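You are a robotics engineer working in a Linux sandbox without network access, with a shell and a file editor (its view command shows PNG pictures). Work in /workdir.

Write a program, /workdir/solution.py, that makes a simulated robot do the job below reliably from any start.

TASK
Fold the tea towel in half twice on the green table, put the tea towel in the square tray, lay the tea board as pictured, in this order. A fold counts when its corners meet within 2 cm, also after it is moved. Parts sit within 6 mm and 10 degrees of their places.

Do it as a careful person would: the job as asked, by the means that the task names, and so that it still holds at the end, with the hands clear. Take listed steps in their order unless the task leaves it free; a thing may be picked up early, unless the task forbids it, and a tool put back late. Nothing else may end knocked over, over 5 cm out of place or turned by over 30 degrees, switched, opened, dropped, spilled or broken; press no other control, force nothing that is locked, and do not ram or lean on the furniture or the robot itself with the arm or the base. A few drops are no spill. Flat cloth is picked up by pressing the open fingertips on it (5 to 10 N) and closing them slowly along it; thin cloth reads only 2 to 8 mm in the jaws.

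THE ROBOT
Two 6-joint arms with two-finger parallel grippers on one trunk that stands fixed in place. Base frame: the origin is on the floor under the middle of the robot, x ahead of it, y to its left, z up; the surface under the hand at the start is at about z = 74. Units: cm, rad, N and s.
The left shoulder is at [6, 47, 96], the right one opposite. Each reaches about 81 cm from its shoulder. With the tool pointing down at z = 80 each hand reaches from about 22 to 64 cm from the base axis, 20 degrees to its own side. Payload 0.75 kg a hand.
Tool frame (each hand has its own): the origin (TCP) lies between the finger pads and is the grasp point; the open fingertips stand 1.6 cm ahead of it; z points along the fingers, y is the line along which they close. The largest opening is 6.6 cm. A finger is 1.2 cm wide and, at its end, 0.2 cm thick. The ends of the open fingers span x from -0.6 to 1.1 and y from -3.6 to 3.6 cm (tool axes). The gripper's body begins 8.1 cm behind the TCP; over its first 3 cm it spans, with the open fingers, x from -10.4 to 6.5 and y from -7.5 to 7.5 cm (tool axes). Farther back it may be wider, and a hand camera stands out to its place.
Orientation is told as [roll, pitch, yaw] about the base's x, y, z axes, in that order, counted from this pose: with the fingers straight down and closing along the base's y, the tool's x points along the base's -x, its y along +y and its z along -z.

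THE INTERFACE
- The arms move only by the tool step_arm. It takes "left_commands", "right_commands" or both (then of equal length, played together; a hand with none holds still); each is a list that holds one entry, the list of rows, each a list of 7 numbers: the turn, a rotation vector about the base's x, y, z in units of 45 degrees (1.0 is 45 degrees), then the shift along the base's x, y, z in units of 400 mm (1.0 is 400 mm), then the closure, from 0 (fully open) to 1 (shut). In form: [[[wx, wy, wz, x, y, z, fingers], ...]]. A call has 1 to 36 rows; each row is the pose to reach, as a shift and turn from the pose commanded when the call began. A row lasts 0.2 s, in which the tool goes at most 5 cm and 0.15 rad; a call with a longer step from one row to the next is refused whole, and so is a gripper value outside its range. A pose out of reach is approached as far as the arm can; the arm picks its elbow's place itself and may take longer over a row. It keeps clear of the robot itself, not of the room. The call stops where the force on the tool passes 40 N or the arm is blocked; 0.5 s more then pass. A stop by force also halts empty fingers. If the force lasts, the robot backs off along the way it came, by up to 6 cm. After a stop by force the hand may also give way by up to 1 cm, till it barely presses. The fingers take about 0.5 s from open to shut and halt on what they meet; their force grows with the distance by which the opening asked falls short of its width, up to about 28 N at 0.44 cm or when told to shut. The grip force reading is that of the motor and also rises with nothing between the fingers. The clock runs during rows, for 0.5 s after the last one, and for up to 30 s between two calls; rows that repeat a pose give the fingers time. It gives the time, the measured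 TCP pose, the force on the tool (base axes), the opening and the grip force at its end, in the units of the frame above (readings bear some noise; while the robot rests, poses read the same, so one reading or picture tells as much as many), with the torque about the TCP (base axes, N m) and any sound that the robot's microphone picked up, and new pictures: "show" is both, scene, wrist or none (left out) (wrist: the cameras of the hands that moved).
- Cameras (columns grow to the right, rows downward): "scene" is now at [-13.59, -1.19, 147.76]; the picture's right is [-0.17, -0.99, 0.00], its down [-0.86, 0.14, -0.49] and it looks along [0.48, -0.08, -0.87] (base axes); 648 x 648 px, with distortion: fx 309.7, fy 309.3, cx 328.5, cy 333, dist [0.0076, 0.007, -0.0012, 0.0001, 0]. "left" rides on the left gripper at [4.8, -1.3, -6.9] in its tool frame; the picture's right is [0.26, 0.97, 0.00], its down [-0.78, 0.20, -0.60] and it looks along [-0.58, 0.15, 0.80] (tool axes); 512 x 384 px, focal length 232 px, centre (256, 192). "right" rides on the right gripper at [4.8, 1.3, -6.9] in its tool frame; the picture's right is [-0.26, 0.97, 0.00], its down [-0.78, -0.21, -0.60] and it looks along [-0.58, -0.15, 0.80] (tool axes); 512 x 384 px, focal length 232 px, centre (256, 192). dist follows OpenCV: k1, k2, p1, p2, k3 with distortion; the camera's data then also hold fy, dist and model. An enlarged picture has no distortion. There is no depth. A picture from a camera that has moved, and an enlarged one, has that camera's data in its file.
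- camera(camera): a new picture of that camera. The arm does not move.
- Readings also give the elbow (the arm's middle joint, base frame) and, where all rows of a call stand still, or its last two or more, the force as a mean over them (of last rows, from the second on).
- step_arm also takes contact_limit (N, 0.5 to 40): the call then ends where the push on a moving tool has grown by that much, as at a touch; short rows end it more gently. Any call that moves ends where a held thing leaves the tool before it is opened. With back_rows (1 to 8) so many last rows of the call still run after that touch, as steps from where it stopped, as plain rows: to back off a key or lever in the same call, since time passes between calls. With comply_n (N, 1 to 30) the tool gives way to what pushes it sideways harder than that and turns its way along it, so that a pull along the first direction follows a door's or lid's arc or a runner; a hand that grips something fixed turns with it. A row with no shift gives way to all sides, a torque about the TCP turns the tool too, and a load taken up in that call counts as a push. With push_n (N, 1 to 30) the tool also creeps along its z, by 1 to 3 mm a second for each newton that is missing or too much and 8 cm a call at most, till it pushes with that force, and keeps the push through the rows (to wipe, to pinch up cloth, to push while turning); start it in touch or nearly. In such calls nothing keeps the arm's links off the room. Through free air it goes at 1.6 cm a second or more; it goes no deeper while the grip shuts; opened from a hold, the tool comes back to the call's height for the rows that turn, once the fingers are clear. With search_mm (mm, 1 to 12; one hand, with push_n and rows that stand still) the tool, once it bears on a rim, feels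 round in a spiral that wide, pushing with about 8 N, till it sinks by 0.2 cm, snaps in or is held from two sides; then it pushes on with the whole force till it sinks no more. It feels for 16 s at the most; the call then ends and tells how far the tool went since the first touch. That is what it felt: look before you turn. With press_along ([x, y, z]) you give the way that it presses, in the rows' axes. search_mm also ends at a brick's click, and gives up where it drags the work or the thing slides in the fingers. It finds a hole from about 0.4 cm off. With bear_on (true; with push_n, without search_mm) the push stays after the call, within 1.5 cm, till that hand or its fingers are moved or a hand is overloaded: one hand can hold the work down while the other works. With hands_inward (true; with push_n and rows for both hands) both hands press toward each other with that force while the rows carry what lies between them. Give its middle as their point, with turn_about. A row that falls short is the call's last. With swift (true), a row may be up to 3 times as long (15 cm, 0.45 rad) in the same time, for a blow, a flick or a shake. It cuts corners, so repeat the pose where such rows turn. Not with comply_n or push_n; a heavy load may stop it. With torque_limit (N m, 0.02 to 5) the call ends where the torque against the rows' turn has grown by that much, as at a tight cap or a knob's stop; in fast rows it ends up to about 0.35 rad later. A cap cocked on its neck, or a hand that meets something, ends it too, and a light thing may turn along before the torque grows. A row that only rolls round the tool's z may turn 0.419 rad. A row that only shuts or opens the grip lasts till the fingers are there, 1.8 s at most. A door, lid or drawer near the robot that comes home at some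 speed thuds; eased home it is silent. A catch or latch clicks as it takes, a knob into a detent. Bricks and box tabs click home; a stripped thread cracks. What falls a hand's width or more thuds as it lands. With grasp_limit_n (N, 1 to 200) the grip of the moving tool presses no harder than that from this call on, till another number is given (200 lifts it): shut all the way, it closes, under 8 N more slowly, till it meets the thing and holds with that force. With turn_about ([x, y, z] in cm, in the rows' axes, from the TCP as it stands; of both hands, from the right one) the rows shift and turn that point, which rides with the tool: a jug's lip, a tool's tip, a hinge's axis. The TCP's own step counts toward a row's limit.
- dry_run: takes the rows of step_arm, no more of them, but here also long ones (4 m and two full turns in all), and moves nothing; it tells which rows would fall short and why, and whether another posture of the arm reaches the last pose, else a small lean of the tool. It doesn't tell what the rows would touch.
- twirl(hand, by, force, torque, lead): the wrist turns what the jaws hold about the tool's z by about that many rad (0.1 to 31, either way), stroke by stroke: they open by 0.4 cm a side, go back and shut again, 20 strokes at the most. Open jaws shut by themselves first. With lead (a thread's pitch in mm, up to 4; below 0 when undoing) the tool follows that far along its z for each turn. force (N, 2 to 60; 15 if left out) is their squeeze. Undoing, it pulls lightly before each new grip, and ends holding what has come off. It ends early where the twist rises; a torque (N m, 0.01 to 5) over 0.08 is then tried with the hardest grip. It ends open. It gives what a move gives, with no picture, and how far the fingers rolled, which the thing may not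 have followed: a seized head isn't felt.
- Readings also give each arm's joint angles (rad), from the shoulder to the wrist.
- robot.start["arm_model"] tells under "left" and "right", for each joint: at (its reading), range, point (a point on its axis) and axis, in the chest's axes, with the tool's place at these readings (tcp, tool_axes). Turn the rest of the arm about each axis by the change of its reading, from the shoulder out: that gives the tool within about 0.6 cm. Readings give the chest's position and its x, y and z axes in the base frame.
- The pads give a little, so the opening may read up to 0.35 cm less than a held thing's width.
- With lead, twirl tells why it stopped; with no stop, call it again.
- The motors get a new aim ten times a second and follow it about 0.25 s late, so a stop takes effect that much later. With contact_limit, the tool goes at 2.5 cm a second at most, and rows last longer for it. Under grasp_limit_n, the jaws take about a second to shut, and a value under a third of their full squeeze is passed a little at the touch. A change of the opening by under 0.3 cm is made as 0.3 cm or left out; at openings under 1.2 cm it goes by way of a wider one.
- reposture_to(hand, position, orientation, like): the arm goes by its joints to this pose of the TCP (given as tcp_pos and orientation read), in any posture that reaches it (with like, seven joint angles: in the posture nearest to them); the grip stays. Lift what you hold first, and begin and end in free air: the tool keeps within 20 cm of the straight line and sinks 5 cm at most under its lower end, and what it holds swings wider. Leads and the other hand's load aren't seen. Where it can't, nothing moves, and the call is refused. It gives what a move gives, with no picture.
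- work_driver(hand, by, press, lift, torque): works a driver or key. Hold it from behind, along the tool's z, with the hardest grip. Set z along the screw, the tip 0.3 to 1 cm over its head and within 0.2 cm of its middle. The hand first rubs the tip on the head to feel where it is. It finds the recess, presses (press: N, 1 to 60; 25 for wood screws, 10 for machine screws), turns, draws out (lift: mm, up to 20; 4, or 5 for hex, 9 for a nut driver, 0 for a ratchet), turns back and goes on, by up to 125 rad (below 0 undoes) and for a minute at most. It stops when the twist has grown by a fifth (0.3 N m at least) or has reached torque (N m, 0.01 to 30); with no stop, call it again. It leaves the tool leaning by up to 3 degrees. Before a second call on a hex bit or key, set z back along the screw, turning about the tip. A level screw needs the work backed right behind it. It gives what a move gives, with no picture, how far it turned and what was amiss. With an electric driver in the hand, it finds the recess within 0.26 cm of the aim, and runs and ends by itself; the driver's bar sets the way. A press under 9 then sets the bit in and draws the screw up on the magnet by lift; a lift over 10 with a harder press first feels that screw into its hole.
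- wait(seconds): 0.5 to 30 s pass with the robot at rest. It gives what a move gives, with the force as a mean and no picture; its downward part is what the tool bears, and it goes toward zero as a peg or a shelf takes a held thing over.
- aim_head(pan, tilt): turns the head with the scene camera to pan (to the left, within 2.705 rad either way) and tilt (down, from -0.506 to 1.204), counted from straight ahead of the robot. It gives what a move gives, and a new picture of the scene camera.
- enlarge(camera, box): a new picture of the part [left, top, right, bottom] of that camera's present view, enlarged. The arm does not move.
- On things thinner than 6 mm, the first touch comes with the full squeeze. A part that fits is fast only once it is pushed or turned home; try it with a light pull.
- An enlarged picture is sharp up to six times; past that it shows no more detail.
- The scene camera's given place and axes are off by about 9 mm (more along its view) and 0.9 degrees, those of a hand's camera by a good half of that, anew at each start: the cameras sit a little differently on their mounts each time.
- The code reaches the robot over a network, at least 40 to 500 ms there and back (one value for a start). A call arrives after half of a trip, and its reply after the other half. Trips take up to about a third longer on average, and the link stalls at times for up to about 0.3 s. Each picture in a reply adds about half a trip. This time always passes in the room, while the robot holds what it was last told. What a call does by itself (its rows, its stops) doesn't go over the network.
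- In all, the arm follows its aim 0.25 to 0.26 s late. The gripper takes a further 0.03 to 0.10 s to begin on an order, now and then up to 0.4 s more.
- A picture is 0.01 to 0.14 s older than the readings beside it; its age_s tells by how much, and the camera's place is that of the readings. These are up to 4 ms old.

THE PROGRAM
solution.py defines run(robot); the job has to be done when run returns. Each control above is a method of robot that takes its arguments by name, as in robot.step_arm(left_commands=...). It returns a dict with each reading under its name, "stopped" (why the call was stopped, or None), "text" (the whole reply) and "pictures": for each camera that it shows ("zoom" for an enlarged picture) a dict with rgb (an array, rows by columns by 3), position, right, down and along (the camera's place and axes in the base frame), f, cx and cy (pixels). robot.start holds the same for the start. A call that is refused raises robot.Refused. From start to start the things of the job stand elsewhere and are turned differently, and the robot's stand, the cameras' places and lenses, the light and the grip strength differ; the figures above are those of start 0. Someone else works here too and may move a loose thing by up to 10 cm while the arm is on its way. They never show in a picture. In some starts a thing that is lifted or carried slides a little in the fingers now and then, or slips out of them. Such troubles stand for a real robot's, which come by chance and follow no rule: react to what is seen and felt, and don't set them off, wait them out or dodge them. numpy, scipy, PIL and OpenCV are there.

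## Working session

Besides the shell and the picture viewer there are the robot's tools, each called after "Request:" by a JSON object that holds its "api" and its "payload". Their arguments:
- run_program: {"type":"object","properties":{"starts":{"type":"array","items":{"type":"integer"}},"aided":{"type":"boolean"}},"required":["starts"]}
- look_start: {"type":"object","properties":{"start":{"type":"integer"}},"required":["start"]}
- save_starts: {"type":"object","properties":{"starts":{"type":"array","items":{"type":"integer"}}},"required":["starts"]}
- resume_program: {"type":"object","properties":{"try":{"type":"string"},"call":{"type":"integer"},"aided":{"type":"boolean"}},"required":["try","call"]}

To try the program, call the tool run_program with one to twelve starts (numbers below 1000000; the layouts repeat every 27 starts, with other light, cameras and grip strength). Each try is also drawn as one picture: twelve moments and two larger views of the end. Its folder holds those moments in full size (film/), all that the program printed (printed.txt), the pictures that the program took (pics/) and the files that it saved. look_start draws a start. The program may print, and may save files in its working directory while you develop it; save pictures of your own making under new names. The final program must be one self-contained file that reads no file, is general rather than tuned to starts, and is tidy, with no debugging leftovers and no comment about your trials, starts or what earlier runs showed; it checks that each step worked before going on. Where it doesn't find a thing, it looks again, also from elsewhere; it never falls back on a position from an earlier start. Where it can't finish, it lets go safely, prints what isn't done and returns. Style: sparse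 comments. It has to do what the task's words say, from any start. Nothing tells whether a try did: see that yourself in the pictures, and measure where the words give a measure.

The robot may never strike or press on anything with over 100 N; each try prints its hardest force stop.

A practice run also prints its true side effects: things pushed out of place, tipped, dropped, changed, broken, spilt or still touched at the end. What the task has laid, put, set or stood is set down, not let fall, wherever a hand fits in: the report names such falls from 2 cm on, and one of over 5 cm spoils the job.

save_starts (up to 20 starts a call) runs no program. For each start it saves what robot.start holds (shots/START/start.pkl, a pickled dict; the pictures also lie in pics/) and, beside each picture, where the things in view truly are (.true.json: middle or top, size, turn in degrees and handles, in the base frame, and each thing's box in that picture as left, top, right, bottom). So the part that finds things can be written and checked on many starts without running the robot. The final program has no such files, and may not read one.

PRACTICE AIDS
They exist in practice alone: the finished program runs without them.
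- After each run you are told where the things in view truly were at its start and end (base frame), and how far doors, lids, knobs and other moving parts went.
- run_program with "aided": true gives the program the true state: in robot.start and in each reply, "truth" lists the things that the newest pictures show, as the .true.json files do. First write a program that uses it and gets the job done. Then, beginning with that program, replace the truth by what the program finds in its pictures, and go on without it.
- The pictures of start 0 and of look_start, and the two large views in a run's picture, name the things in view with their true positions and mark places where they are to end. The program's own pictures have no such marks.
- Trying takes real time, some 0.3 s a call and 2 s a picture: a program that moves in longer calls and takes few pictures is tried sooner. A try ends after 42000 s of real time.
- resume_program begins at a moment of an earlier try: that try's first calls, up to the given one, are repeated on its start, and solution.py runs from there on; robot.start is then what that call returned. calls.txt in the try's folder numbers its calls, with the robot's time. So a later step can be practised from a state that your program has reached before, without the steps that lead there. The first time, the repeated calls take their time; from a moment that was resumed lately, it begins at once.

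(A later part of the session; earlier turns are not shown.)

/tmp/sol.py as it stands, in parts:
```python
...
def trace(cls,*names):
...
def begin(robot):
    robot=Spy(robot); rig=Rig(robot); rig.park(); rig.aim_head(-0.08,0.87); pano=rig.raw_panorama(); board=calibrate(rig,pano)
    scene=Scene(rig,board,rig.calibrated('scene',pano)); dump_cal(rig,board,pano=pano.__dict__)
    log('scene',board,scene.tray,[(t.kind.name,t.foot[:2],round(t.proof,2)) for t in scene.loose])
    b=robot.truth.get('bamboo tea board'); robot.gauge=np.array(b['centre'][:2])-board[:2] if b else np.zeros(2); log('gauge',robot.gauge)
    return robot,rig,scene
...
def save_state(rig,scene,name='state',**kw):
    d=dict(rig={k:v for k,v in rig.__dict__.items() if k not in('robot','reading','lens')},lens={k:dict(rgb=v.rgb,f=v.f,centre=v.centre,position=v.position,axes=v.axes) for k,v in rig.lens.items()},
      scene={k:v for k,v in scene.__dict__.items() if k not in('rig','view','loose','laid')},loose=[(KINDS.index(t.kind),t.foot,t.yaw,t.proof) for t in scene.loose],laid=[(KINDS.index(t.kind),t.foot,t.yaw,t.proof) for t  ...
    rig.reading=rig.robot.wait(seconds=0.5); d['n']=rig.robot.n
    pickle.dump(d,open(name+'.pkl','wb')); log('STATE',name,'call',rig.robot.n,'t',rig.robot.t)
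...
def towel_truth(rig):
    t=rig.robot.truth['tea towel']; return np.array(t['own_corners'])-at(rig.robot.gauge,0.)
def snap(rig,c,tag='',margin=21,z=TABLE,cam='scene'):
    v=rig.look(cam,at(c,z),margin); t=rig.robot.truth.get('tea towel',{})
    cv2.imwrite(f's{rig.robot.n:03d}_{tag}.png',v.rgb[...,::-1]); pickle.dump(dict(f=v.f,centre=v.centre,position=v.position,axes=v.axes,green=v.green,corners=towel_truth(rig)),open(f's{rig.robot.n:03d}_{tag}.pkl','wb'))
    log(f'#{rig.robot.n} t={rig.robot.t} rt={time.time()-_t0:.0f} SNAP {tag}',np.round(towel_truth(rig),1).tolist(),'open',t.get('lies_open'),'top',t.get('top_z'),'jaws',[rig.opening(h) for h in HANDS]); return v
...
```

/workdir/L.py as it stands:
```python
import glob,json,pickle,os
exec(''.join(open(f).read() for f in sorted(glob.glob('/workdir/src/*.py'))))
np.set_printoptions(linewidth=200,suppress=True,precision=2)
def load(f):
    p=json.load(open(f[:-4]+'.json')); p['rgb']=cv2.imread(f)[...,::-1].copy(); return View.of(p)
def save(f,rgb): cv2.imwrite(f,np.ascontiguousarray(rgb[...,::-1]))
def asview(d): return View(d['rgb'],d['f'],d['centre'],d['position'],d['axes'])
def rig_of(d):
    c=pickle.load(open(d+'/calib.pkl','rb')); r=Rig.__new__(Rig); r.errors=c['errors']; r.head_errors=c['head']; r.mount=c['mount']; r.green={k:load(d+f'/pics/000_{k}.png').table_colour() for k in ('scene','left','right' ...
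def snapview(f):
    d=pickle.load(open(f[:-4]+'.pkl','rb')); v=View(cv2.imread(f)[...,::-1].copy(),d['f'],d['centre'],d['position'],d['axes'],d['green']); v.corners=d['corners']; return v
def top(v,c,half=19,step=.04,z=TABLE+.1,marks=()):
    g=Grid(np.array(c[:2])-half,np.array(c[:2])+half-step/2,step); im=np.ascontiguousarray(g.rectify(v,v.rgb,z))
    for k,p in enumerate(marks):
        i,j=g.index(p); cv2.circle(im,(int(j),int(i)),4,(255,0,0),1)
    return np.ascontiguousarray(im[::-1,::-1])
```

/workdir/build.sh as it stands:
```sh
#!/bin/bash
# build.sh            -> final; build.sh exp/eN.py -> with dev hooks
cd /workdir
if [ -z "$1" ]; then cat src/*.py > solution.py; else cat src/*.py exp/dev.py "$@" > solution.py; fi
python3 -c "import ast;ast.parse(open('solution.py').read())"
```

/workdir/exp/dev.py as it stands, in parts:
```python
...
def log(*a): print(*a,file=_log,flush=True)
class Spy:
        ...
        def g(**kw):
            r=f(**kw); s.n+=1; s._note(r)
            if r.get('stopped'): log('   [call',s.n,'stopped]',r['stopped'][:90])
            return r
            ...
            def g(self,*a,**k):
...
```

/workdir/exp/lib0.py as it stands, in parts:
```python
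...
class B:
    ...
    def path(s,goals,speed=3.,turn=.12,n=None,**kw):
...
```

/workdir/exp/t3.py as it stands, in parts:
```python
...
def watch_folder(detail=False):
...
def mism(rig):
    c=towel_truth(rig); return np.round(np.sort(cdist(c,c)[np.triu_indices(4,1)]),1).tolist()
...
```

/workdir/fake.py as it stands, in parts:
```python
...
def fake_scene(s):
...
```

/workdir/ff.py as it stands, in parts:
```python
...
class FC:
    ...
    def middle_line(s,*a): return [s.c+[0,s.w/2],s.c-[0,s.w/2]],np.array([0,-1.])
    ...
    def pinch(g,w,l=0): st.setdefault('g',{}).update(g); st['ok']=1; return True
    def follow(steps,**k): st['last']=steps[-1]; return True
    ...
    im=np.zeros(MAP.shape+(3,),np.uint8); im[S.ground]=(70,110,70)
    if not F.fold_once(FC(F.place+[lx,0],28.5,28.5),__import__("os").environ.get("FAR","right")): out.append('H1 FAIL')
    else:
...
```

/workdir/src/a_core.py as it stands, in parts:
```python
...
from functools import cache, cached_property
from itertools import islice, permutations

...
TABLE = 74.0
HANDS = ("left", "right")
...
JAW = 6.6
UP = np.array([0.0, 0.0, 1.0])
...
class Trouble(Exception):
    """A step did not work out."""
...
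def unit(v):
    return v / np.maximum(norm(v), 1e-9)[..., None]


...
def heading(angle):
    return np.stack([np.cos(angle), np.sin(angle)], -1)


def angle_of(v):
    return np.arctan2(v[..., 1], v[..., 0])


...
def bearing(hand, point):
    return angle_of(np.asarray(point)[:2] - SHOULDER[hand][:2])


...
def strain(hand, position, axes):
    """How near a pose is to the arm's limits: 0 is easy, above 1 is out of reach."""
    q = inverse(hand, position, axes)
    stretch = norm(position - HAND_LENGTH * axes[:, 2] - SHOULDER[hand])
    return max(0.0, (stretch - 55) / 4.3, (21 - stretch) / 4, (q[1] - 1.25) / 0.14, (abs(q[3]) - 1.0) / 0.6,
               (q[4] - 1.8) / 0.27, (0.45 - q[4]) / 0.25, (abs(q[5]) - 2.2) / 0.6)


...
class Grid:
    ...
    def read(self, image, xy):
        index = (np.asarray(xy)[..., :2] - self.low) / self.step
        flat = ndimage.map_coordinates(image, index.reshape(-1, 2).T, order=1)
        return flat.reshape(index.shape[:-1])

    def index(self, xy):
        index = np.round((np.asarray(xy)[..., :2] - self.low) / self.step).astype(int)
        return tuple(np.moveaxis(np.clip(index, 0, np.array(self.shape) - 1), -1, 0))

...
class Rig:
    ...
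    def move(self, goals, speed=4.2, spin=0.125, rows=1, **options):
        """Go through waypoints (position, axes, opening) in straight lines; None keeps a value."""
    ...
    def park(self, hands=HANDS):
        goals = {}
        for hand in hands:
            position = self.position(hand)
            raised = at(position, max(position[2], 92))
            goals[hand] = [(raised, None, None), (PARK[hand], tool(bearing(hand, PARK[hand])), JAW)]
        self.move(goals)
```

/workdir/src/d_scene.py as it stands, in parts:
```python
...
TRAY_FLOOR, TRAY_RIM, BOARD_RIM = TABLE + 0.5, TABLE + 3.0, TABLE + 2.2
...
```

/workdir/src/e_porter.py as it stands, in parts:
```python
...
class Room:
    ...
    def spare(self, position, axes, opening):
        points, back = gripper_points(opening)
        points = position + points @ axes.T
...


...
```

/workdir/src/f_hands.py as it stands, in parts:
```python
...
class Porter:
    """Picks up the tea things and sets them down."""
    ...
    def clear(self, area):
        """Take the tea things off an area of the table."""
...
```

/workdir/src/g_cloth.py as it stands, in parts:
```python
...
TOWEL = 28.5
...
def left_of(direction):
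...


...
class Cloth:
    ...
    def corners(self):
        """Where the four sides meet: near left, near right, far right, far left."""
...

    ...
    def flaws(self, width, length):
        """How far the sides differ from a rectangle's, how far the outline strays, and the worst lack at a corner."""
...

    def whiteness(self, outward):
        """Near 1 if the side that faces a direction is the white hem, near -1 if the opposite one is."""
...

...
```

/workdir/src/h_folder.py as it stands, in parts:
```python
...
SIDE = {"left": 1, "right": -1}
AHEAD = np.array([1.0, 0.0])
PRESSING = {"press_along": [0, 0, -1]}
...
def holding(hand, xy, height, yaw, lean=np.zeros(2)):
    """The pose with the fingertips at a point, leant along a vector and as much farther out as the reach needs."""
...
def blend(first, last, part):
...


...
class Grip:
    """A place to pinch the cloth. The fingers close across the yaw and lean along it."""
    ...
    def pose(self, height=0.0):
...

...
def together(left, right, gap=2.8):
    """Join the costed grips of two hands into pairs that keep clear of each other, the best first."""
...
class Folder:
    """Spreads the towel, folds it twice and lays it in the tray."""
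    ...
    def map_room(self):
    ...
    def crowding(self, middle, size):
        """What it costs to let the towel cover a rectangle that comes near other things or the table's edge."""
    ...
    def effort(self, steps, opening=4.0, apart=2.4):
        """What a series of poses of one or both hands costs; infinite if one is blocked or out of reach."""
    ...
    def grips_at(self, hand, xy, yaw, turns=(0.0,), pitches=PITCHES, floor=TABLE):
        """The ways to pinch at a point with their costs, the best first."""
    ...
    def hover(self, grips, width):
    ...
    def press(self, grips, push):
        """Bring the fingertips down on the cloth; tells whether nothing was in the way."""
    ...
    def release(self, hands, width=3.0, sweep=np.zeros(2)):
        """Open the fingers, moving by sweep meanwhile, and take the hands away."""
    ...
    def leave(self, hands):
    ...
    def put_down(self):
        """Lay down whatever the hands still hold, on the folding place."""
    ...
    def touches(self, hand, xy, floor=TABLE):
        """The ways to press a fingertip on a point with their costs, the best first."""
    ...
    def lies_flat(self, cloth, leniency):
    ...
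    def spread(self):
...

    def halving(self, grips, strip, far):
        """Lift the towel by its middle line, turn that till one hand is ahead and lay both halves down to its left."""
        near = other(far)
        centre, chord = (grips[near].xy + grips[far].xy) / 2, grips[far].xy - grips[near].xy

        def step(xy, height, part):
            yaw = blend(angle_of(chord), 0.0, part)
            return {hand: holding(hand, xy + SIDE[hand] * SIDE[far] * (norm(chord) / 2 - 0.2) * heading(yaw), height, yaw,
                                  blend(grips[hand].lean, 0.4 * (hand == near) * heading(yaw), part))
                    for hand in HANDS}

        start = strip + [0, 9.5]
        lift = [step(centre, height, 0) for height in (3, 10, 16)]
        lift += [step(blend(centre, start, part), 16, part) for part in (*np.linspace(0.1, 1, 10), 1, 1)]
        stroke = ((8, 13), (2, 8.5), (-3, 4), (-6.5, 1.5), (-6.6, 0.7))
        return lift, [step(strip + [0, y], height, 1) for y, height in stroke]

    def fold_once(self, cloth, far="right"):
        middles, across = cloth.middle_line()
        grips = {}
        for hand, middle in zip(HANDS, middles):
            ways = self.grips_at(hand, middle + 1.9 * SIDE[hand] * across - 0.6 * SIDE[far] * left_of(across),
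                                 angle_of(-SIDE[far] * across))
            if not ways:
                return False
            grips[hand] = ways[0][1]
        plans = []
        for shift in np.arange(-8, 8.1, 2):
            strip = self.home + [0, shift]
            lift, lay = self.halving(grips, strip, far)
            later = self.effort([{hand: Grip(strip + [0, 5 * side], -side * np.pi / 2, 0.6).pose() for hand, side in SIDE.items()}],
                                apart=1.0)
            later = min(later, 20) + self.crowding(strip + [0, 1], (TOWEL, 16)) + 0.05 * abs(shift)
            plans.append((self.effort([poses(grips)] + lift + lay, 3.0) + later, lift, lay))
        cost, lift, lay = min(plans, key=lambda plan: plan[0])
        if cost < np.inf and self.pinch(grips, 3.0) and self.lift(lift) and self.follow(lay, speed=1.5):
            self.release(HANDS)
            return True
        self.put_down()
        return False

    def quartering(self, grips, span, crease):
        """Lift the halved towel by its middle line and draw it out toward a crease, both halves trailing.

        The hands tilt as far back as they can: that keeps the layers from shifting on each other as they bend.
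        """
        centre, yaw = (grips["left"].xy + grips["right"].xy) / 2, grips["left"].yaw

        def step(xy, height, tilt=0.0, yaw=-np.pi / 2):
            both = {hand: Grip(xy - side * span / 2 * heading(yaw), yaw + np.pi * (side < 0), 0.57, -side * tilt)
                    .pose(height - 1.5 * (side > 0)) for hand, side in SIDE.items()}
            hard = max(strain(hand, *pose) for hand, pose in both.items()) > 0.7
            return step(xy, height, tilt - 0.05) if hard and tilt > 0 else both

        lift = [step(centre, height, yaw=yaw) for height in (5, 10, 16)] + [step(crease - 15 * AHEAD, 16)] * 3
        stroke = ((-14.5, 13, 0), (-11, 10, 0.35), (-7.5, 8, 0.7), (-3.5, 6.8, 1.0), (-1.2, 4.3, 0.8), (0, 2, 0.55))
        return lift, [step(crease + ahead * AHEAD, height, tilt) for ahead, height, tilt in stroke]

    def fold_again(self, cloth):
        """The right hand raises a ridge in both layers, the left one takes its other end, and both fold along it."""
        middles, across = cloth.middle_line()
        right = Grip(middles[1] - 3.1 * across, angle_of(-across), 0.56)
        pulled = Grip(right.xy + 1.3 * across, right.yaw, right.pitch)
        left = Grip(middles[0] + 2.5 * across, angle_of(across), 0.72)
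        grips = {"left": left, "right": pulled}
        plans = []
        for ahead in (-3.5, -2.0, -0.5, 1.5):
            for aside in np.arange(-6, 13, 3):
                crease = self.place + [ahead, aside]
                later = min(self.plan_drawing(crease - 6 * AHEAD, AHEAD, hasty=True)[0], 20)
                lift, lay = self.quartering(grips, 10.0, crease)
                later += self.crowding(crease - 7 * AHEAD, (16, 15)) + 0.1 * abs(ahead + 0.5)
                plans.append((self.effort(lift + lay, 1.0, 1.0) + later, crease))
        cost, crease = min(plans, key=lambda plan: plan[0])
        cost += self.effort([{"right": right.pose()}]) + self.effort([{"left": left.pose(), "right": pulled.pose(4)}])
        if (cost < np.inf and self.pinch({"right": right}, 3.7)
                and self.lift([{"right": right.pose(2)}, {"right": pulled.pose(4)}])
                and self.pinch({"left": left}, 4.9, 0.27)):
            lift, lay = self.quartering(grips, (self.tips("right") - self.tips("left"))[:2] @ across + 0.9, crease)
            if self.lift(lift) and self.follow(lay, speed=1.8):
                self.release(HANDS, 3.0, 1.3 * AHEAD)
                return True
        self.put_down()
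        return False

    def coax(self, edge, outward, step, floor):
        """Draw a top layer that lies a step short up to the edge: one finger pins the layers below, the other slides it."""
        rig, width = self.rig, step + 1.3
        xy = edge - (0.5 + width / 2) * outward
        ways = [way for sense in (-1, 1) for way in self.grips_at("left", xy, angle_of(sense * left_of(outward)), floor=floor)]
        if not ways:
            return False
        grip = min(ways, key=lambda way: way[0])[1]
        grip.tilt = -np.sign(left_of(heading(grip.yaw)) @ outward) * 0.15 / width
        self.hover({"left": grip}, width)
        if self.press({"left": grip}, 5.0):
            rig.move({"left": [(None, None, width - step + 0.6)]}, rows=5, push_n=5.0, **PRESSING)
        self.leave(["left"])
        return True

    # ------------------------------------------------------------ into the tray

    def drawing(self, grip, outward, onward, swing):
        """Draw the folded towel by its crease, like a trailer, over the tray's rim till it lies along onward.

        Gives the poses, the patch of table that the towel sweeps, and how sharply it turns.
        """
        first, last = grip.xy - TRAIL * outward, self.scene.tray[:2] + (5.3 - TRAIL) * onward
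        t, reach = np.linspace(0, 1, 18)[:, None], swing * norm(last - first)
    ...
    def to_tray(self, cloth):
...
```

```bash
cd /workdir && python3 - <<'EOF'
def sub(path, old, new):
    s=open(path).read(); assert s.count(old)==1,(path,old,s.count(old)); open(path,'w').write(s.replace(old,new))
H='src/h_folder.py'
sub(H,'def halving(self, grips, strip, far):','def halving(self, grips, strip, far, bow):')
sub(H,'0.4 * (hand == near) * heading(yaw)','bow * (hand == near) * heading(yaw)')
s=open(H).read()
a=s.index('    def fold_once('); b=s.index('    def quartering(')
s=s[:a]+'''    def plan_halving(self, cloth, far):
        middles, across = cloth.middle_line()
        ways = {hand: self.grips_at(hand, middle + 1.9 * SIDE[hand] * across - 0.6 * SIDE[far] * left_of(across),
                                    angle_of(-SIDE[far] * across)) for hand, middle in zip(HANDS, middles)}
        plans = [(np.inf,) * 4]
        for cost, grips in islice(together(**ways), 1):
            for ahead, aside in product((0, 2), np.arange(-8, 12.1, 2)):
                strip = self.home + [ahead, aside]
                later = self.effort([{hand: Grip(strip + [0, 5 * side], -side * np.pi / 2, 0.6).pose() for hand, side in SIDE.items()}],
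                                    apart=1.0)
                later = min(later, 20) + self.crowding(strip + [0, 1], (TOWEL, 16)) + 0.05 * abs(aside) + 0.2 * ahead
                for bow in (0.4, 0.15):
                    lift, lay = self.halving(grips, strip, far, bow)
                    plans.append((cost + self.effort(lift + lay, 3.0) + later - bow, grips, lift, lay))
        return min(plans, key=lambda plan: plan[0])

    def fold_once(self, cloth, order=("right", "left")):
        for far in order:
            cost, grips, lift, lay = self.plan_halving(cloth, far)
            if cost < 12:
                break
        if cost < np.inf and self.pinch(grips, 3.0) and self.lift(lift) and self.follow(lay, speed=1.5):
            self.release(HANDS)
            return True
        self.put_down()
        return False

'''+s[b:]
open(H,'w').write(s)
sub('src/a_core.py','import islice, permutations','import islice, permutations, product')
s=open('ff.py').read()
s=s.replace('__import__("os").environ.get("FAR","right")','(__import__("os").environ.get("FAR","right"),)')
s=s.replace("    st={}\n","    st={}; ph=F.plan_halving\n    def ph2(c,f):\n        r=ph(c,f); out.append('h c%.1f'%r[0]); return r\n    F.plan_halving=ph2\n")
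open('ff.py','w').write(s)
EOF
./build.sh; (FAR=left timeout 560 python3 ff.py 0 1 3 4 5 7 9 14 > /tmp/o1.txt 2>&1 & FAR=right timeout 560 python3 ff.py 1 5 7 18 21 23 24 > /tmp/o2.txt 2>&1; wait; cat /tmp/o1.txt /tmp/o2.txt)
```

```text
...0 [44.  -4.4] lay1 c0.5 -17>9 z1.0 | lay-1 c0.9 17>-9 z1.0 | h c3.9 | strip [-2.3  3. ] | sq [-9.  0.] | tray c1.6 p22 on78/89 in0 lean32 5
....1 [ 44.  -12.8] lay1 c1.0 -17>9 z1.5 | lay-1 c1.2 17>-9 z1.0 | h c34.1 | strip [-2.3 11. ] | H2 FAIL 5
....3 [44.  0.] lay1 c0.1 -17>9 z1.0 | lay-1 c0.8 17>-9 z1.0 | h c1.1 | strip [-2.3  1. ] | sq [-6. -6.] | tray c5.3 p36 on68/108 in0 lean42 5
.....4 [44.   7.6] lay1 c0.6 -17>9 z1.0 | lay-1 c1.0 17>-9 z1.0 | h c0.9 | strip [-2.3 -1. ] | sq [-9. -6.] | tray c1.6 p12 on95/95 in0 lean26 7
....5 [ 43.6 -15.6] lay1 c1.3 -18>8 z1.5 | lay-1 c1.3 17>-9 z1.0 | h cinf | H1 FAIL 4
...7 [48.4 -0.4] lay1 c0.5 -17>9 z1.0 | lay-1 c1.5 14>-12 z1.0 | h c5.8 | strip [-2.3  3. ] | H2 FAIL 5
....9 [44. -4.] lay1 c0.5 -17>9 z1.0 | lay-1 c0.9 17>-9 z1.0 | h c1.3 | strip [-2.3  5. ] | sq [-7.5  3. ] | tray c1.6 p22 on84/95 in0 lean32 5
...14 [43.6  0. ] lay1 c0.1 -17>9 z1.0 | lay-1 c0.9 17>-9 z1.0 | h c1.0 | strip [-2.3  1. ] | sq [-6.  0.] | tray c1.5 p22 on81/92 in0 lean32 4
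....1 [ 44.  -12.8] lay1 c1.0 -17>9 z1.5 | lay-1 c1.2 17>-9 z1.0 | h c2.3 | strip [-2.3  1. ] | sq [-6.  6.] | tray c2.0 p36 on80/91 in0 lean42 7
....5 [ 43.6 -15.6] lay1 c1.3 -18>8 z1.5 | lay-1 c1.3 17>-9 z1.0 | h c3.2 | strip [-2.3  3. ] | sq [-7.5  6. ] | tray c2.2 p42 on84/84 in0 lean45 5
...7 [48.4 -0.4] lay1 c0.5 -17>9 z1.0 | lay-1 c1.5 14>-12 z1.0 | h c1.2 | strip [-2.3 -1. ] | sq [-6.  6.] | tray c1.5 p22 on79/90 in0 lean32 6
...18 [ 43.6 -14.4] lay1 c1.0 -17>9 z1.5 | lay-1 c1.3 17>-9 z1.0 | h c3.0 | strip [-2.3  3. ] | H2 FAIL 3
...21 [44.  -3.6] lay1 c0.5 -17>9 z1.0 | lay-1 c0.9 17>-9 z1.0 | h c1.1 | strip [-2.3  1. ] | sq [-9. -3.] | tray c4.1 p30 on93/84 in1 lean38 6
....23 [ 43.6 -20.8] lay1 c3.1 -18>8 z4.0 | lay-1 c3.0 14>-11 z1.0 | h c14.2 | strip [-2.3  9. ] | sq [-7.5 12. ] | tray c2.5 p42 on71/91 in0 lean45 5
.....24 [ 44.  -15.2] lay1 c1.3 -18>8 z1.5 | lay-1 c1.3 17>-9 z1.0 | h c2.3 | strip [-2.3  3. ] | sq [-9.  9.] | tray c1.8 p30 on81/92 in0 lean38 6
```

```bash
cd /workdir && cat > /tmp/dbg2.py <<'EOF'
import sys; sys.path.insert(0,'/workdir')
from fake import *
np.set_printoptions(precision=1,suppress=True,linewidth=200)
s=int(sys.argv[1]); dy=float(sys.argv[2])
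S=fake_scene(s); P=Porter(None,S); S.survey=lambda:None
def carry(t,p,pl): t.foot=p.foot; return True
P.carry=carry; F=Folder(None,S,P); P.clear(F.zone); F.map_room()
c=F.place+[-2.3,dy]; middles=[c+[0,7.15],c-[0,7.15]]; across=np.array([0,-1.]); print(c,S.tray,S.board)
right = Grip(middles[1] - 3.1 * across, angle_of(-across), 0.56)
pulled = Grip(right.xy + 1.3 * across, right.yaw, right.pitch)
left = Grip(middles[0] + 2.5 * across, angle_of(across), 0.72)
grips = {"left": left, "right": pulled}
for n,st in (('r',{"right": right.pose()}),('both',{"left": left.pose(), "right": pulled.pose(4)})):
    print(n,F.effort([st]),[(h,round(strain(h,*p),2),round(F.room.spare(*p,4.0),1)) for h,p in st.items()])
for ahead in (-3.5,-0.5):
  for aside in (0,6,12):
    lift,lay=F.quartering(grips,10.0,F.place+[ahead,aside]); print(ahead,aside,F.effort(lift+lay,1.0,1.0))
    for h in HANDS: print('  ',h,np.array([strain(h,*x[h]) for x in lift+lay]),np.array([F.room.spare(*x[h],1.0) for x in lift+lay]))
EOF
python3 /tmp/dbg2.py 18 3; python3 /tmp/dbg2.py 7 3 | head -4
```

```text
[ 41.3 -11.4] [57.6 12.7 -0.2] [ 42.  -42.1  -1.7]
r 0.0 [('right', 0.0, np.float64(14.0))]
both inf [('left', 0.0, np.float64(-0.0)), ('right', 0.0, np.float64(18.1))]
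-3.5 0 1.3919424535360685
   left [0.1 0.1 0.3 0.  0.  0.  0.  0.  0.7 0.7 0.6 0.6] [17.6 23.5 23.5 39.9 39.9 39.9 39.1 31.5 13.7 17.1 17.5  9.7]
   right [0. 0. 0. 0. 0. 0. 0. 0. 0. 0. 0. 0.] [20.  23.5 23.5 39.9 39.9 39.9 39.1 31.5 14.6 17.3 18.  12.2]
-3.5 6 inf
   left [0.1 0.1 0.3 0.  0.  0.  0.  0.  0.  0.7 0.7 0.7] [17.6 23.5 23.5 39.9 39.9 39.9 39.1 31.5 13.7 17.5  8.6 -0.5]
   right [0. 0. 0. 0. 0. 0. 0. 0. 0. 0. 0. 0.] [20.  23.5 23.5 39.9 39.9 39.9 39.1 31.5 14.6 17.5 17.9 17.1]
-3.5 12 inf
   left [0.1 0.1 0.3 0.  0.  0.  0.  0.  0.  0.4 0.6 0. ] [17.6 23.5 23.5 39.9 39.9 39.9 39.1 31.5 13.7 -0.9  0.9 -0.3]
   right [0. 0. 0. 0. 0. 0. 0. 0. 0. 0. 0. 0.] [20.  23.5 23.5 39.9 39.9 39.9 39.1 31.5 14.6 14.3 13.9 11.3]
-0.5 0 1.4012005159544865
   left [0.1 0.1 0.3 0.  0.  0.  0.  0.2 0.6 0.6 0.6 0.7] [17.6 23.5 23.5 36.7 36.7 36.7 36.3 28.3 16.5 19.5 19.1 10.8]
   right [0. 0. 0. 0. 0. 0. 0. 0. 0. 0. 0. 0.] [20.  23.5 23.5 36.7 36.7 36.7 36.3 28.3 17.  20.1 20.4 16.3]
-0.5 6 inf
   left [0.1 0.1 0.3 0.  0.  0.  0.  0.  0.5 0.6 0.6 0.7] [17.6 23.5 23.5 36.7 36.7 36.7 36.3 28.3 16.6 17.9  7.8 -0.4]
   right [0. 0. 0. 0. 0. 0. 0. 0. 0. 0. 0. 0.] [20.  23.5 23.5 36.7 36.7 36.7 36.3 28.3 17.8 17.9 18.7 16.5]
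-0.5 12 inf
   left [0.1 0.1 0.3 0.  0.  0.  0.  0.  0.  0.6 0.6 0.4] [17.6 23.5 23.5 36.7 36.7 36.7 36.3 28.3 16.6 11.6  2.4 -0.8]
   right [0. 0. 0. 0. 0. 0. 0. 0. 0. 0. 0. 0.] [20.  23.5 23.5 36.7 36.7 36.7 36.3 28.3 17.8 13.1 13.1 10.7]
[46.1  2.6] [52.6 26.5 -1.6] [ 37.1 -31.2  -0.1]
r 0.0 [('right', 0.0, np.float64(13.0))]
both inf [('left', np.float64(0.14), np.float64(-0.5)), ('right', 0.0, np.float64(13.5))]
-3.5 0 3.5332755297073337
```

```bash
cd /workdir && python3 - <<'EOF'
def sub(path, old, new):
    s=open(path).read(); assert s.count(old)==1,(path,old,s.count(old)); open(path,'w').write(s.replace(old,new))
H='src/h_folder.py'
sub(H,'''                later = self.effort([{hand: Grip(strip + [0, 5 * side], -side * np.pi / 2, 0.6).pose() for hand, side in SIDE.items()}],
                                    apart=1.0)
''','''                later = np.mean([min(self.plan_ridge(strip + [[0, 7 + miss], [0, -7 + miss]], np.array([0, -1.0]))[0], 20)
                                 for miss in (-1, 1.5)])
''')
sub(H,"later = min(later, 20) + self.crowding(strip","later += self.crowding(strip")
sub(H,'''    def fold_again(self, cloth):
        """The right hand raises a ridge in both layers, the left one takes its other end, and both fold along it."""
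        middles, across = cloth.middle_line()
        right = Grip(middles[1] - 3.1 * across, angle_of(-across), 0.56)
        pulled = Grip(right.xy + 1.3 * across, right.yaw, right.pitch)
        left = Grip(middles[0] + 2.5 * across, angle_of(across), 0.72)
        grips = {"left": left, "right": pulled}
''','''    def plan_ridge(self, middles, across):
        """The cost and the grips of the second fold: the right hand's, where that one pulls to, and the left hand's."""
        for change in (0.0, 0.1, 0.2):
            right = Grip(middles[1] - 3.1 * across, angle_of(-across), 0.56 + change)
            pulled = replace(right, xy=right.xy + 1.3 * across)
            left = Grip(middles[0] + 2.5 * across, angle_of(across), 0.72 - change)
            cost = self.effort([{"right": right.pose()}]) + self.effort([{"left": left.pose(), "right": pulled.pose(4)}], 4.9, 2.0)
            if cost < np.inf:
                break
        return cost + 20 * change, right, pulled, left

    def fold_again(self, cloth):
        """The right hand raises a ridge in both layers, the left one takes its other end, and both fold along it."""
        middles, across = cloth.middle_line()
        taking, right, pulled, left = self.plan_ridge(middles, across)
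        grips = {"left": left, "right": pulled}
''')
sub(H,'''        cost += self.effort([{"right": right.pose()}]) + self.effort([{"left": left.pose(), "right": pulled.pose(4)}])
        if (cost < np.inf and self''','''        if (taking + cost < np.inf and self''')
EOF
./build.sh; (FAR=left timeout 560 python3 ff.py 0 3 4 7 9 14 2 6 > /tmp/o1.txt 2>&1 & FAR=right timeout 560 python3 ff.py 1 5 7 18 21 23 24 14 > /tmp/o2.txt 2>&1; wait; cat /tmp/o1.txt /tmp/o2.txt)
```

```text
...0 [44.  -4.4] lay1 c0.5 -17>9 z1.0 | lay-1 c0.9 17>-9 z1.0 | h c12.4 | strip [-2.3  3. ] | sq [-9.  0.] | tray c1.6 p22 on78/89 in0 lean32 6
....3 [44.  0.] lay1 c0.1 -17>9 z1.0 | lay-1 c0.8 17>-9 z1.0 | h c0.8 | strip [-2.3  1. ] | sq [-6. -6.] | tray c5.3 p36 on68/108 in0 lean42 6
.....4 [44.   7.6] lay1 c0.6 -17>9 z1.0 | lay-1 c1.0 17>-9 z1.0 | h c0.7 | strip [-2.3 -1. ] | sq [-9. -6.] | tray c1.6 p12 on95/95 in0 lean26 7
...7 [48.4 -0.4] lay1 c0.5 -17>9 z1.0 | lay-1 c1.5 14>-12 z1.0 | h c7.3 | strip [-2.3  3. ] | sq [-6.  6.] | tray c1.5 p22 on79/90 in0 lean32 5
....9 [44. -4.] lay1 c0.5 -17>9 z1.0 | lay-1 c0.9 17>-9 z1.0 | h c1.0 | strip [-2.3  5. ] | sq [-7.5  3. ] | tray c1.6 p22 on84/95 in0 lean32 6
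...14 [43.6  0. ] lay1 c0.1 -17>9 z1.0 | lay-1 c0.9 17>-9 z1.0 | h c0.7 | strip [-2.3  1. ] | sq [-6.  0.] | tray c1.5 p22 on81/92 in0 lean32 6
....2 [43.6  0. ] lay1 c0.1 -17>9 z1.0 | lay-1 c0.9 17>-9 z1.0 | h c0.7 | strip [-2.3  1. ] | sq [-6.  0.] | tray c1.6 p22 on88/99 in0 lean32 5
...6 [44.  -4.8] lay1 c0.5 -17>9 z1.0 | lay-1 c0.9 17>-9 z1.0 | h c2.2 | strip [-2.3  3. ] | sq [-6.  0.] | tray c2.0 p30 on87/98 in0 lean38 4
....1 [ 44.  -12.8] lay1 c1.0 -17>9 z1.5 | lay-1 c1.2 17>-9 z1.0 | h c4.0 | strip [-2.3 -3. ] | H2 FAIL 6
....5 [ 43.6 -15.6] lay1 c1.3 -18>8 z1.5 | lay-1 c1.3 17>-9 z1.0 | h c2.6 | strip [-2.3  3. ] | sq [-7.5  6. ] | tray c2.2 p42 on84/84 in0 lean45 5
...7 [48.4 -0.4] lay1 c0.5 -17>9 z1.0 | lay-1 c1.5 14>-12 z1.0 | h c2.2 | strip [-2.3 -3. ] | sq [-6.  6.] | tray c1.5 p22 on79/90 in0 lean32 5
...18 [ 43.6 -14.4] lay1 c1.0 -17>9 z1.5 | lay-1 c1.3 17>-9 z1.0 | h c4.1 | strip [-0.3 -1. ] | H2 FAIL 4
...21 [44.  -3.6] lay1 c0.5 -17>9 z1.0 | lay-1 c0.9 17>-9 z1.0 | h c0.7 | strip [-2.3  1. ] | sq [-9. -3.] | tray c4.1 p30 on93/84 in1 lean38 5
....23 [ 43.6 -20.8] lay1 c3.1 -18>8 z4.0 | lay-1 c3.0 14>-11 z1.0 | h c13.6 | strip [-2.3  9. ] | sq [-7.5 12. ] | tray c2.5 p42 on71/91 in0 lean45 6
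.....24 [ 44.  -15.2] lay1 c1.3 -18>8 z1.5 | lay-1 c1.3 17>-9 z1.0 | h c1.8 | strip [-2.3  3. ] | sq [-9.  9.] | tray c1.8 p30 on81/92 in0 lean38 7
...14 [43.6  0. ] lay1 c0.1 -17>9 z1.0 | lay-1 c0.9 17>-9 z1.0 | h c0.7 | strip [-2.3 -3. ] | sq [-6.  0.] | tray c1.5 p22 on81/92 in0 lean32 4
```

```bash
cd /workdir && cat exp/e22.py; cat L.py | head -40; ls *.py
```

```text
SRC='/workdir/runs/056_start14/h2.pkl'
def rel(rig):
    c=towel_truth(rig); return np.round(c-c[0],1).tolist()
def square(F,edge,out,width,d,drop,floor,push=5.0):
    rig=F.rig; xy=edge-out*width/2
    ways=[w for f in (-1,1) for w in F.grips_at('left',xy,angle_of(f*left_of(out)),floor=floor)]
    g=min(ways,key=lambda w:w[0])[1]; g.tilt=-np.sign(left_of(heading(g.yaw))@out)*drop/width; g={'left':g}
    F.hover(g,width); F.press(g,push); log('  landed',F.tips('left')-at(xy,floor),g['left'].pitch,fingers(rig,'left')); snap(rig,F.tips('left')[:2],'land',4,floor,'left')
    for k in (0.5,1):
        rig.move({'left':[(None,None,width-k*d)]},rows=3,push_n=push,**PRESSING)
        snap(rig,F.tips('left')[:2],'i',4,floor,'left'); log(rel(rig),fingers(rig,'left'))
    rig.go('left',rig.position('left')+3*UP,rows=2); rig.park()
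def run(robot):
    robot,rig,scene,F=resume(robot,SRC,False)
    try:
        cl=F.look(F.place+SQUARE*24); print(mism(rig))
        c=towel_truth(rig)[:,:2]
        square(F,c[0]+[-0.4,-2.2],-AHEAD,3.8,1.9,0.3,TABLE); cl=F.look(F.place+SQUARE*24); print('stop',mism(rig),rel(rig))
        c=towel_truth(rig)[:,:2]
        if c[3,0]-c[0,0]>0.9:
            square(F,c[0]+[0.6,-2.2],-AHEAD,3.0,1.0,0.15,TABLE); cl=F.look(F.place+SQUARE*24); print('pin',mism(rig),rel(rig))
    except Exception: log(traceback.format_exc()); print('crash')
import glob,json,pickle,os
exec(''.join(open(f).read() for f in sorted(glob.glob('/workdir/src/*.py'))))
np.set_printoptions(linewidth=200,suppress=True,precision=2)
def load(f):
    p=json.load(open(f[:-4]+'.json')); p['rgb']=cv2.imread(f)[...,::-1].copy(); return View.of(p)
def save(f,rgb): cv2.imwrite(f,np.ascontiguousarray(rgb[...,::-1]))
def asview(d): return View(d['rgb'],d['f'],d['centre'],d['position'],d['axes'])
def rig_of(d):
    c=pickle.load(open(d+'/calib.pkl','rb')); r=Rig.__new__(Rig); r.errors=c['errors']; r.head_errors=c['head']; r.mount=c['mount']; r.green={k:load(d+f'/pics/000_{k}.png').table_colour() for k in ('scene','left','right')}; return r,c
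def snapview(f):
    d=pickle.load(open(f[:-4]+'.pkl','rb')); v=View(cv2.imread(f)[...,::-1].copy(),d['f'],d['centre'],d['position'],d['axes'],d['green']); v.corners=d['corners']; return v
def top(v,c,half=19,step=.04,z=TABLE+.1,marks=()):
    g=Grid(np.array(c[:2])-half,np.array(c[:2])+half-step/2,step); im=np.ascontiguousarray(g.rectify(v,v.rgb,z))
    for k,p in enumerate(marks):
        i,j=g.index(p); cv2.circle(im,(int(j),int(i)),4,(255,0,0),1)
    return np.ascontiguousarray(im[::-1,::-1])
L.py
an60.py
body.py
body2.py
body3.py
calfit.py
calmod.py
calmod2.py
calplan.py
calrep.py
col.py
cv.py
det.py
fake.py
ff.py
fr.py
fz.py
kin.py
kinfit.py
mont.py
off.py
plans.py
potp.py
prof.py
sc.py
seq.py
show_truth.py
solution.py
t.py
tp.py
tp2.py
tv.py
vis.py
zones.py
zz.py
```

```bash
cd /workdir && python3 - <<'EOF'
def sub(path, old, new):
    s=open(path).read(); assert s.count(old)==1,(path,old,s.count(old)); open(path,'w').write(s.replace(old,new))
H='src/h_folder.py'
sub(H,'''        lift = [step(centre, height, yaw=yaw) for height in (5, 10, 16)] + [step(crease - 15 * AHEAD, 16)] * 3
''','''        start = crease - 15 * AHEAD
        lift = [step(blend(centre, [centre[0], start[1]], part), height, yaw=yaw) for height, part in ((5, 0), (10, 0.1), (16, 0.4))]
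        lift += [step(start, 16)] * 3
''')
sub(H,'''        return cost + 20 * change, right, pulled, left
''','''        return cost + 12 * change + self.effort([{"left": replace(left, pitch=0.57).pose(10)}]), right, pulled, left
''')
sub(H,'''        if cost < 12:''','''        if cost < 15:''')
s=open(H).read()
a=s.index('    def coax('); b=s.index('    # ------------------------------------------------------------ into the tray')
s=s[:a]+'''    def coax(self, edge, outward, floor):
        """Draw a top layer that lies short toward the edge: one finger stops the layers below, the other slides it."""
        rig, width = self.rig, 3.8
        xy = edge + (0.4 - width / 2) * outward
        ways = [way for sense in (-1, 1) for way in self.grips_at("left", xy, angle_of(sense * left_of(outward)), floor=floor)]
        if not ways:
            return False
        grip = min(ways, key=lambda way: way[0])[1]
        grip.tilt = -np.sign(left_of(heading(grip.yaw)) @ outward) * 0.3 / width
        self.hover({"left": grip}, width)
        if self.press({"left": grip}, 5.0):
            rig.move({"left": [(None, None, width - 1.9)]}, rows=6, push_n=5.0, **PRESSING)
        self.leave(["left"])
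        return True

    def iron(self, corner, outward, inward):
        """Pin a side of the folded towel at the crease and slide its open end away from there."""
        points = corner - 1.8 * outward + 1.8 * inward, corner - 10.5 * outward + 1.8 * inward
        plans = []
        for hands in permutations(HANDS):
            ways = {hand: self.touches(hand, point) for hand, point in zip(hands, points)}
            plans += [(cost, grips, dict(zip(hands, (2.8 * outward, -0.3 * outward)))) for cost, grips in islice(together(**ways), 1)]
        if plans:
            self.slide(*min(plans, key=lambda plan: plan[0])[1:])
        return bool(plans)

'''+s[b:]
open(H,'w').write(s)
EOF
cat > exp/e13.py <<'EOF'
import os
def rel(rig,out=-AHEAD):
    """offsets (protrusion along out, lateral) of the corners from their mean, top layer first"""
    c=towel_truth(rig); d=c[:,:2]-c[:,:2].mean(0); o=np.argsort(-c[:,2])
    return ' '.join(f'c{k}({d[k]@out:.1f},{d[k]@left_of(out):.1f},z{c[k,2]-TABLE:.1f})' for k in o)
def wrist_snap(F,xy,floor,tag):
    rig=F.rig; p=holding('left',xy,floor-TABLE+10,bearing('left',xy))
    rig.move({'left':[(p[0]+5*UP,p[1],JAW),(*p,None)]}); snap(rig,xy,tag,7,floor,'left'); rig.park()
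def top_corner(c0,far):
    """index of the corner that ends on top, from the flat towel's corners"""
    m=c0[:,:2].mean(0); d=c0[:,:2]-m
    want=np.array([1,1]) if far=='right' else np.array([-1,-1])
    return int(np.argmax(d@want))
def run(robot):
    robot,rig,scene=begin(robot); watch_folder(); trace(Porter,'set_aside'); trace(Folder,'smooth','iron')
    F=Folder(rig,scene,Porter(rig,scene)); start=int(os.getcwd().split('start')[-1].split('/')[0].split('_')[0]) if 'start' in os.getcwd() else 0
    log('zone',F.place,os.getcwd())
    prep=F.prepare; k=[0]; used={}
    def prepare(area=False):
        cl=prep(area); k[0]+=1; save_state(rig,scene,f'st{k[0]}',place=F.place); flaws(cl,TOWEL,TOWEL)
        if 11<k[0]<20 and not F.lies_flat(cl,2.0): raise Trouble('enough')
        return cl
    F.prepare=prepare
    pd=F.plan_drawing; last={}
    def plan_drawing(m,o,hasty=False):
        r=pd(m,o,hasty)
        if not hasty: last['on']=r[4]; log('   drawing',r[0],r[1],r[4])
        return r
    F.plan_drawing=plan_drawing
    ph=F.plan_halving
    def plan_halving(c,far):
        r=ph(c,far); used['far']=far; log('   halving',far,r[0]); return r
    F.plan_halving=plan_halving
    sl=F.slide
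    def slide(g,s): log('   slide',[(h,x.xy,round(x.pitch,2),s[h]) for h,x in g.items()]); return sl(g,s)
    F.slide=slide
    try:
        cl=F.spread(); c0=towel_truth(rig); print('flat after',k[0]-1,mism(rig)); log('white near',cl.whiteness(-AHEAD),cl.middle_line())
        if F.fold_once(cl,('left','right') if start%2 else ('right','left')):
            T=top_corner(c0,used['far'])
            k[0]=20; cl=F.prepare(); flaws(cl,TOWEL/2,TOWEL); print('fold1',used['far'],'T=c%d'%T,mism(rig)[:2]); log('white near',cl.whiteness(-AHEAD),cl.middle_line())
            if F.fold_again(cl):
                cl=F.prepare(); flaws(cl,TOWEL/2,TOWEL/2); print('fold2',mism(rig)[-1],rel(rig))
                c=towel_truth(rig)[:,:2]; step=(c@-AHEAD).max()-c[T]@-AHEAD
                if 0.9<step<3.6 and mism(rig)[-1]<4:
                    nl,nr=cl.corners[:2]; inward=unit(nr-nl)
                    F.iron(c[T],-left_of(inward),inward); cl=F.prepare(); print('iron',mism(rig)[-1],rel(rig))
                if F.to_tray(cl):
                    out=-last['on']; snap(rig,scene.tray[:2],'tray',14); print('tray',mism(rig)[-1],rel(rig,out)); save_state(rig,scene,'tray',place=F.place,on=last['on'])
                    for i in range(2):
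                        c=towel_truth(rig); wrist_snap(F,(c[:,:2].mean(0)+scene.tray[:2])/2,TRAY_FLOOR,'w')
                        c=towel_truth(rig); d=c[:,:2]@out; step=d.max()-d[T]
                        if not 1.2<step<3.6: break
                        side=left_of(out)*np.sign(left_of(out)@(scene.tray[:2]-c[T,:2]))
                        F.coax(c[T,:2]+step*out+2.2*side,out,TRAY_FLOOR); snap(rig,scene.tray[:2],'tray',14); print('coax',mism(rig)[-1],rel(rig,out))
    except Trouble as e: print('trouble',e)
    except Exception: log(traceback.format_exc()); print('crash')
EOF
./build.sh; (FAR=left timeout 560 python3 ff.py 0 7 > /tmp/o1.txt 2>&1 & FAR=right timeout 560 python3 ff.py 1 18 23 > /tmp/o2.txt 2>&1; wait; cat /tmp/o1.txt /tmp/o2.txt); head -3 runs/060_start7/log.txt | cut -c1-100; grep zone runs/060_start7/log.txt; cat seq.py | head -20
```

```text
...0 [44.  -4.4] lay1 c0.5 -17>9 z1.0 | lay-1 c0.9 17>-9 z1.0 | h c12.4 | strip [-2.3  3. ] | sq [-9.  0.] | tray c1.6 p22 on78/89 in0 lean32 4
...7 [48.4 -0.4] lay1 c0.5 -17>9 z1.0 | lay-1 c1.5 14>-12 z1.0 | h c6.1 | strip [-2.3  3. ] | sq [-6.  6.] | tray c1.5 p22 on79/90 in0 lean32 5
....1 [ 44.  -12.8] lay1 c1.0 -17>9 z1.5 | lay-1 c1.2 17>-9 z1.0 | h c3.8 | strip [-2.3  1. ] | sq [-6.  6.] | tray c2.0 p36 on80/91 in0 lean42 5
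...18 [ 43.6 -14.4] lay1 c1.0 -17>9 z1.5 | lay-1 c1.3 17>-9 z1.0 | h c3.6 | strip [-2.3  3. ] | sq [-4.  9.] | tray c2.6 p30 on67/78 in0 lean38 6
....23 [ 43.6 -20.8] lay1 c3.1 -18>8 z4.0 | lay-1 c3.0 14>-11 z1.0 | h c13.7 | strip [-2.3  9. ] | sq [-7.5 12. ] | tray c2.5 p42 on71/91 in0 lean45 5
adjust [ 37.17 -31.58   6.23] ['s', 'l', 'r'] [0.41 0.22 0.37]
adjust [ 37.72 -31.62   6.24] ['s', 'l', 'r', 'l', 'r'] [0.46 0.33 0.34 0.31 0.34]
adjust [ 37.54 -31.29   6.24] ['s', 'l', 'r', 'l', 'r', 'l', 'r'] [0.41 0.55 1.   0.73 0.52 0.97 0.9
zone [43.6  0. ] /workdir/runs/060_start7 INSET 3.6
# seq.py RUN starts... : rows of top views of the snaps
from L import *
import sys
def snapcloth(f):
    d=pickle.load(open(f[:-4]+'.pkl','rb')); v=snapview(f); o=np.unpackbits(d['others'])[:v.rgb.shape[0]*v.rgb.shape[1]].reshape(v.rgb.shape[:2])>0
    g=np.unpackbits(d['ground'])[:MAP.xy[...,0].size].reshape(MAP.shape)>0 if 'ground' in d else np.ones(MAP.shape,bool)
    return v,Cloth(v,d['middle'],d['floor'],o,g)
def row(d,n,size=260,half=21,skip=0):
    ims=[]
    for f in sorted(glob.glob(d+'/s[0-9]*.png'))[skip:][:n]:
        v=snapview(f); c=v.corners.mean(0) if v.corners is not None else [44,0]
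        im=top(v,c,half,2*half/size); im=cv2.resize(im,(size,size)); cv2.putText(im,d.split('start')[1]+':'+os.path.basename(f)[1:-4]+' (%.0f,%.0f)'%tuple(c[:2]),(3,14),0,.45,(255,255,0),1); ims.append(im)
    return np.hstack(ims+[np.zeros((size,size,3),np.uint8)]*(n-len(ims)))
if __name__=='__main__':
    n=int(os.environ.get('N',6)); save('pics/a.png',np.vstack([row(f'runs/{sys.argv[1]}_start{s}',n,int(os.environ.get('S',260)),int(os.environ.get('H',21)),int(os.environ.get('K',0))) for s in sys.argv[2:]]))
```

```bash
cd /workdir && ./build.sh exp/t3.py exp/e13.py
```

```text
(no output)
```

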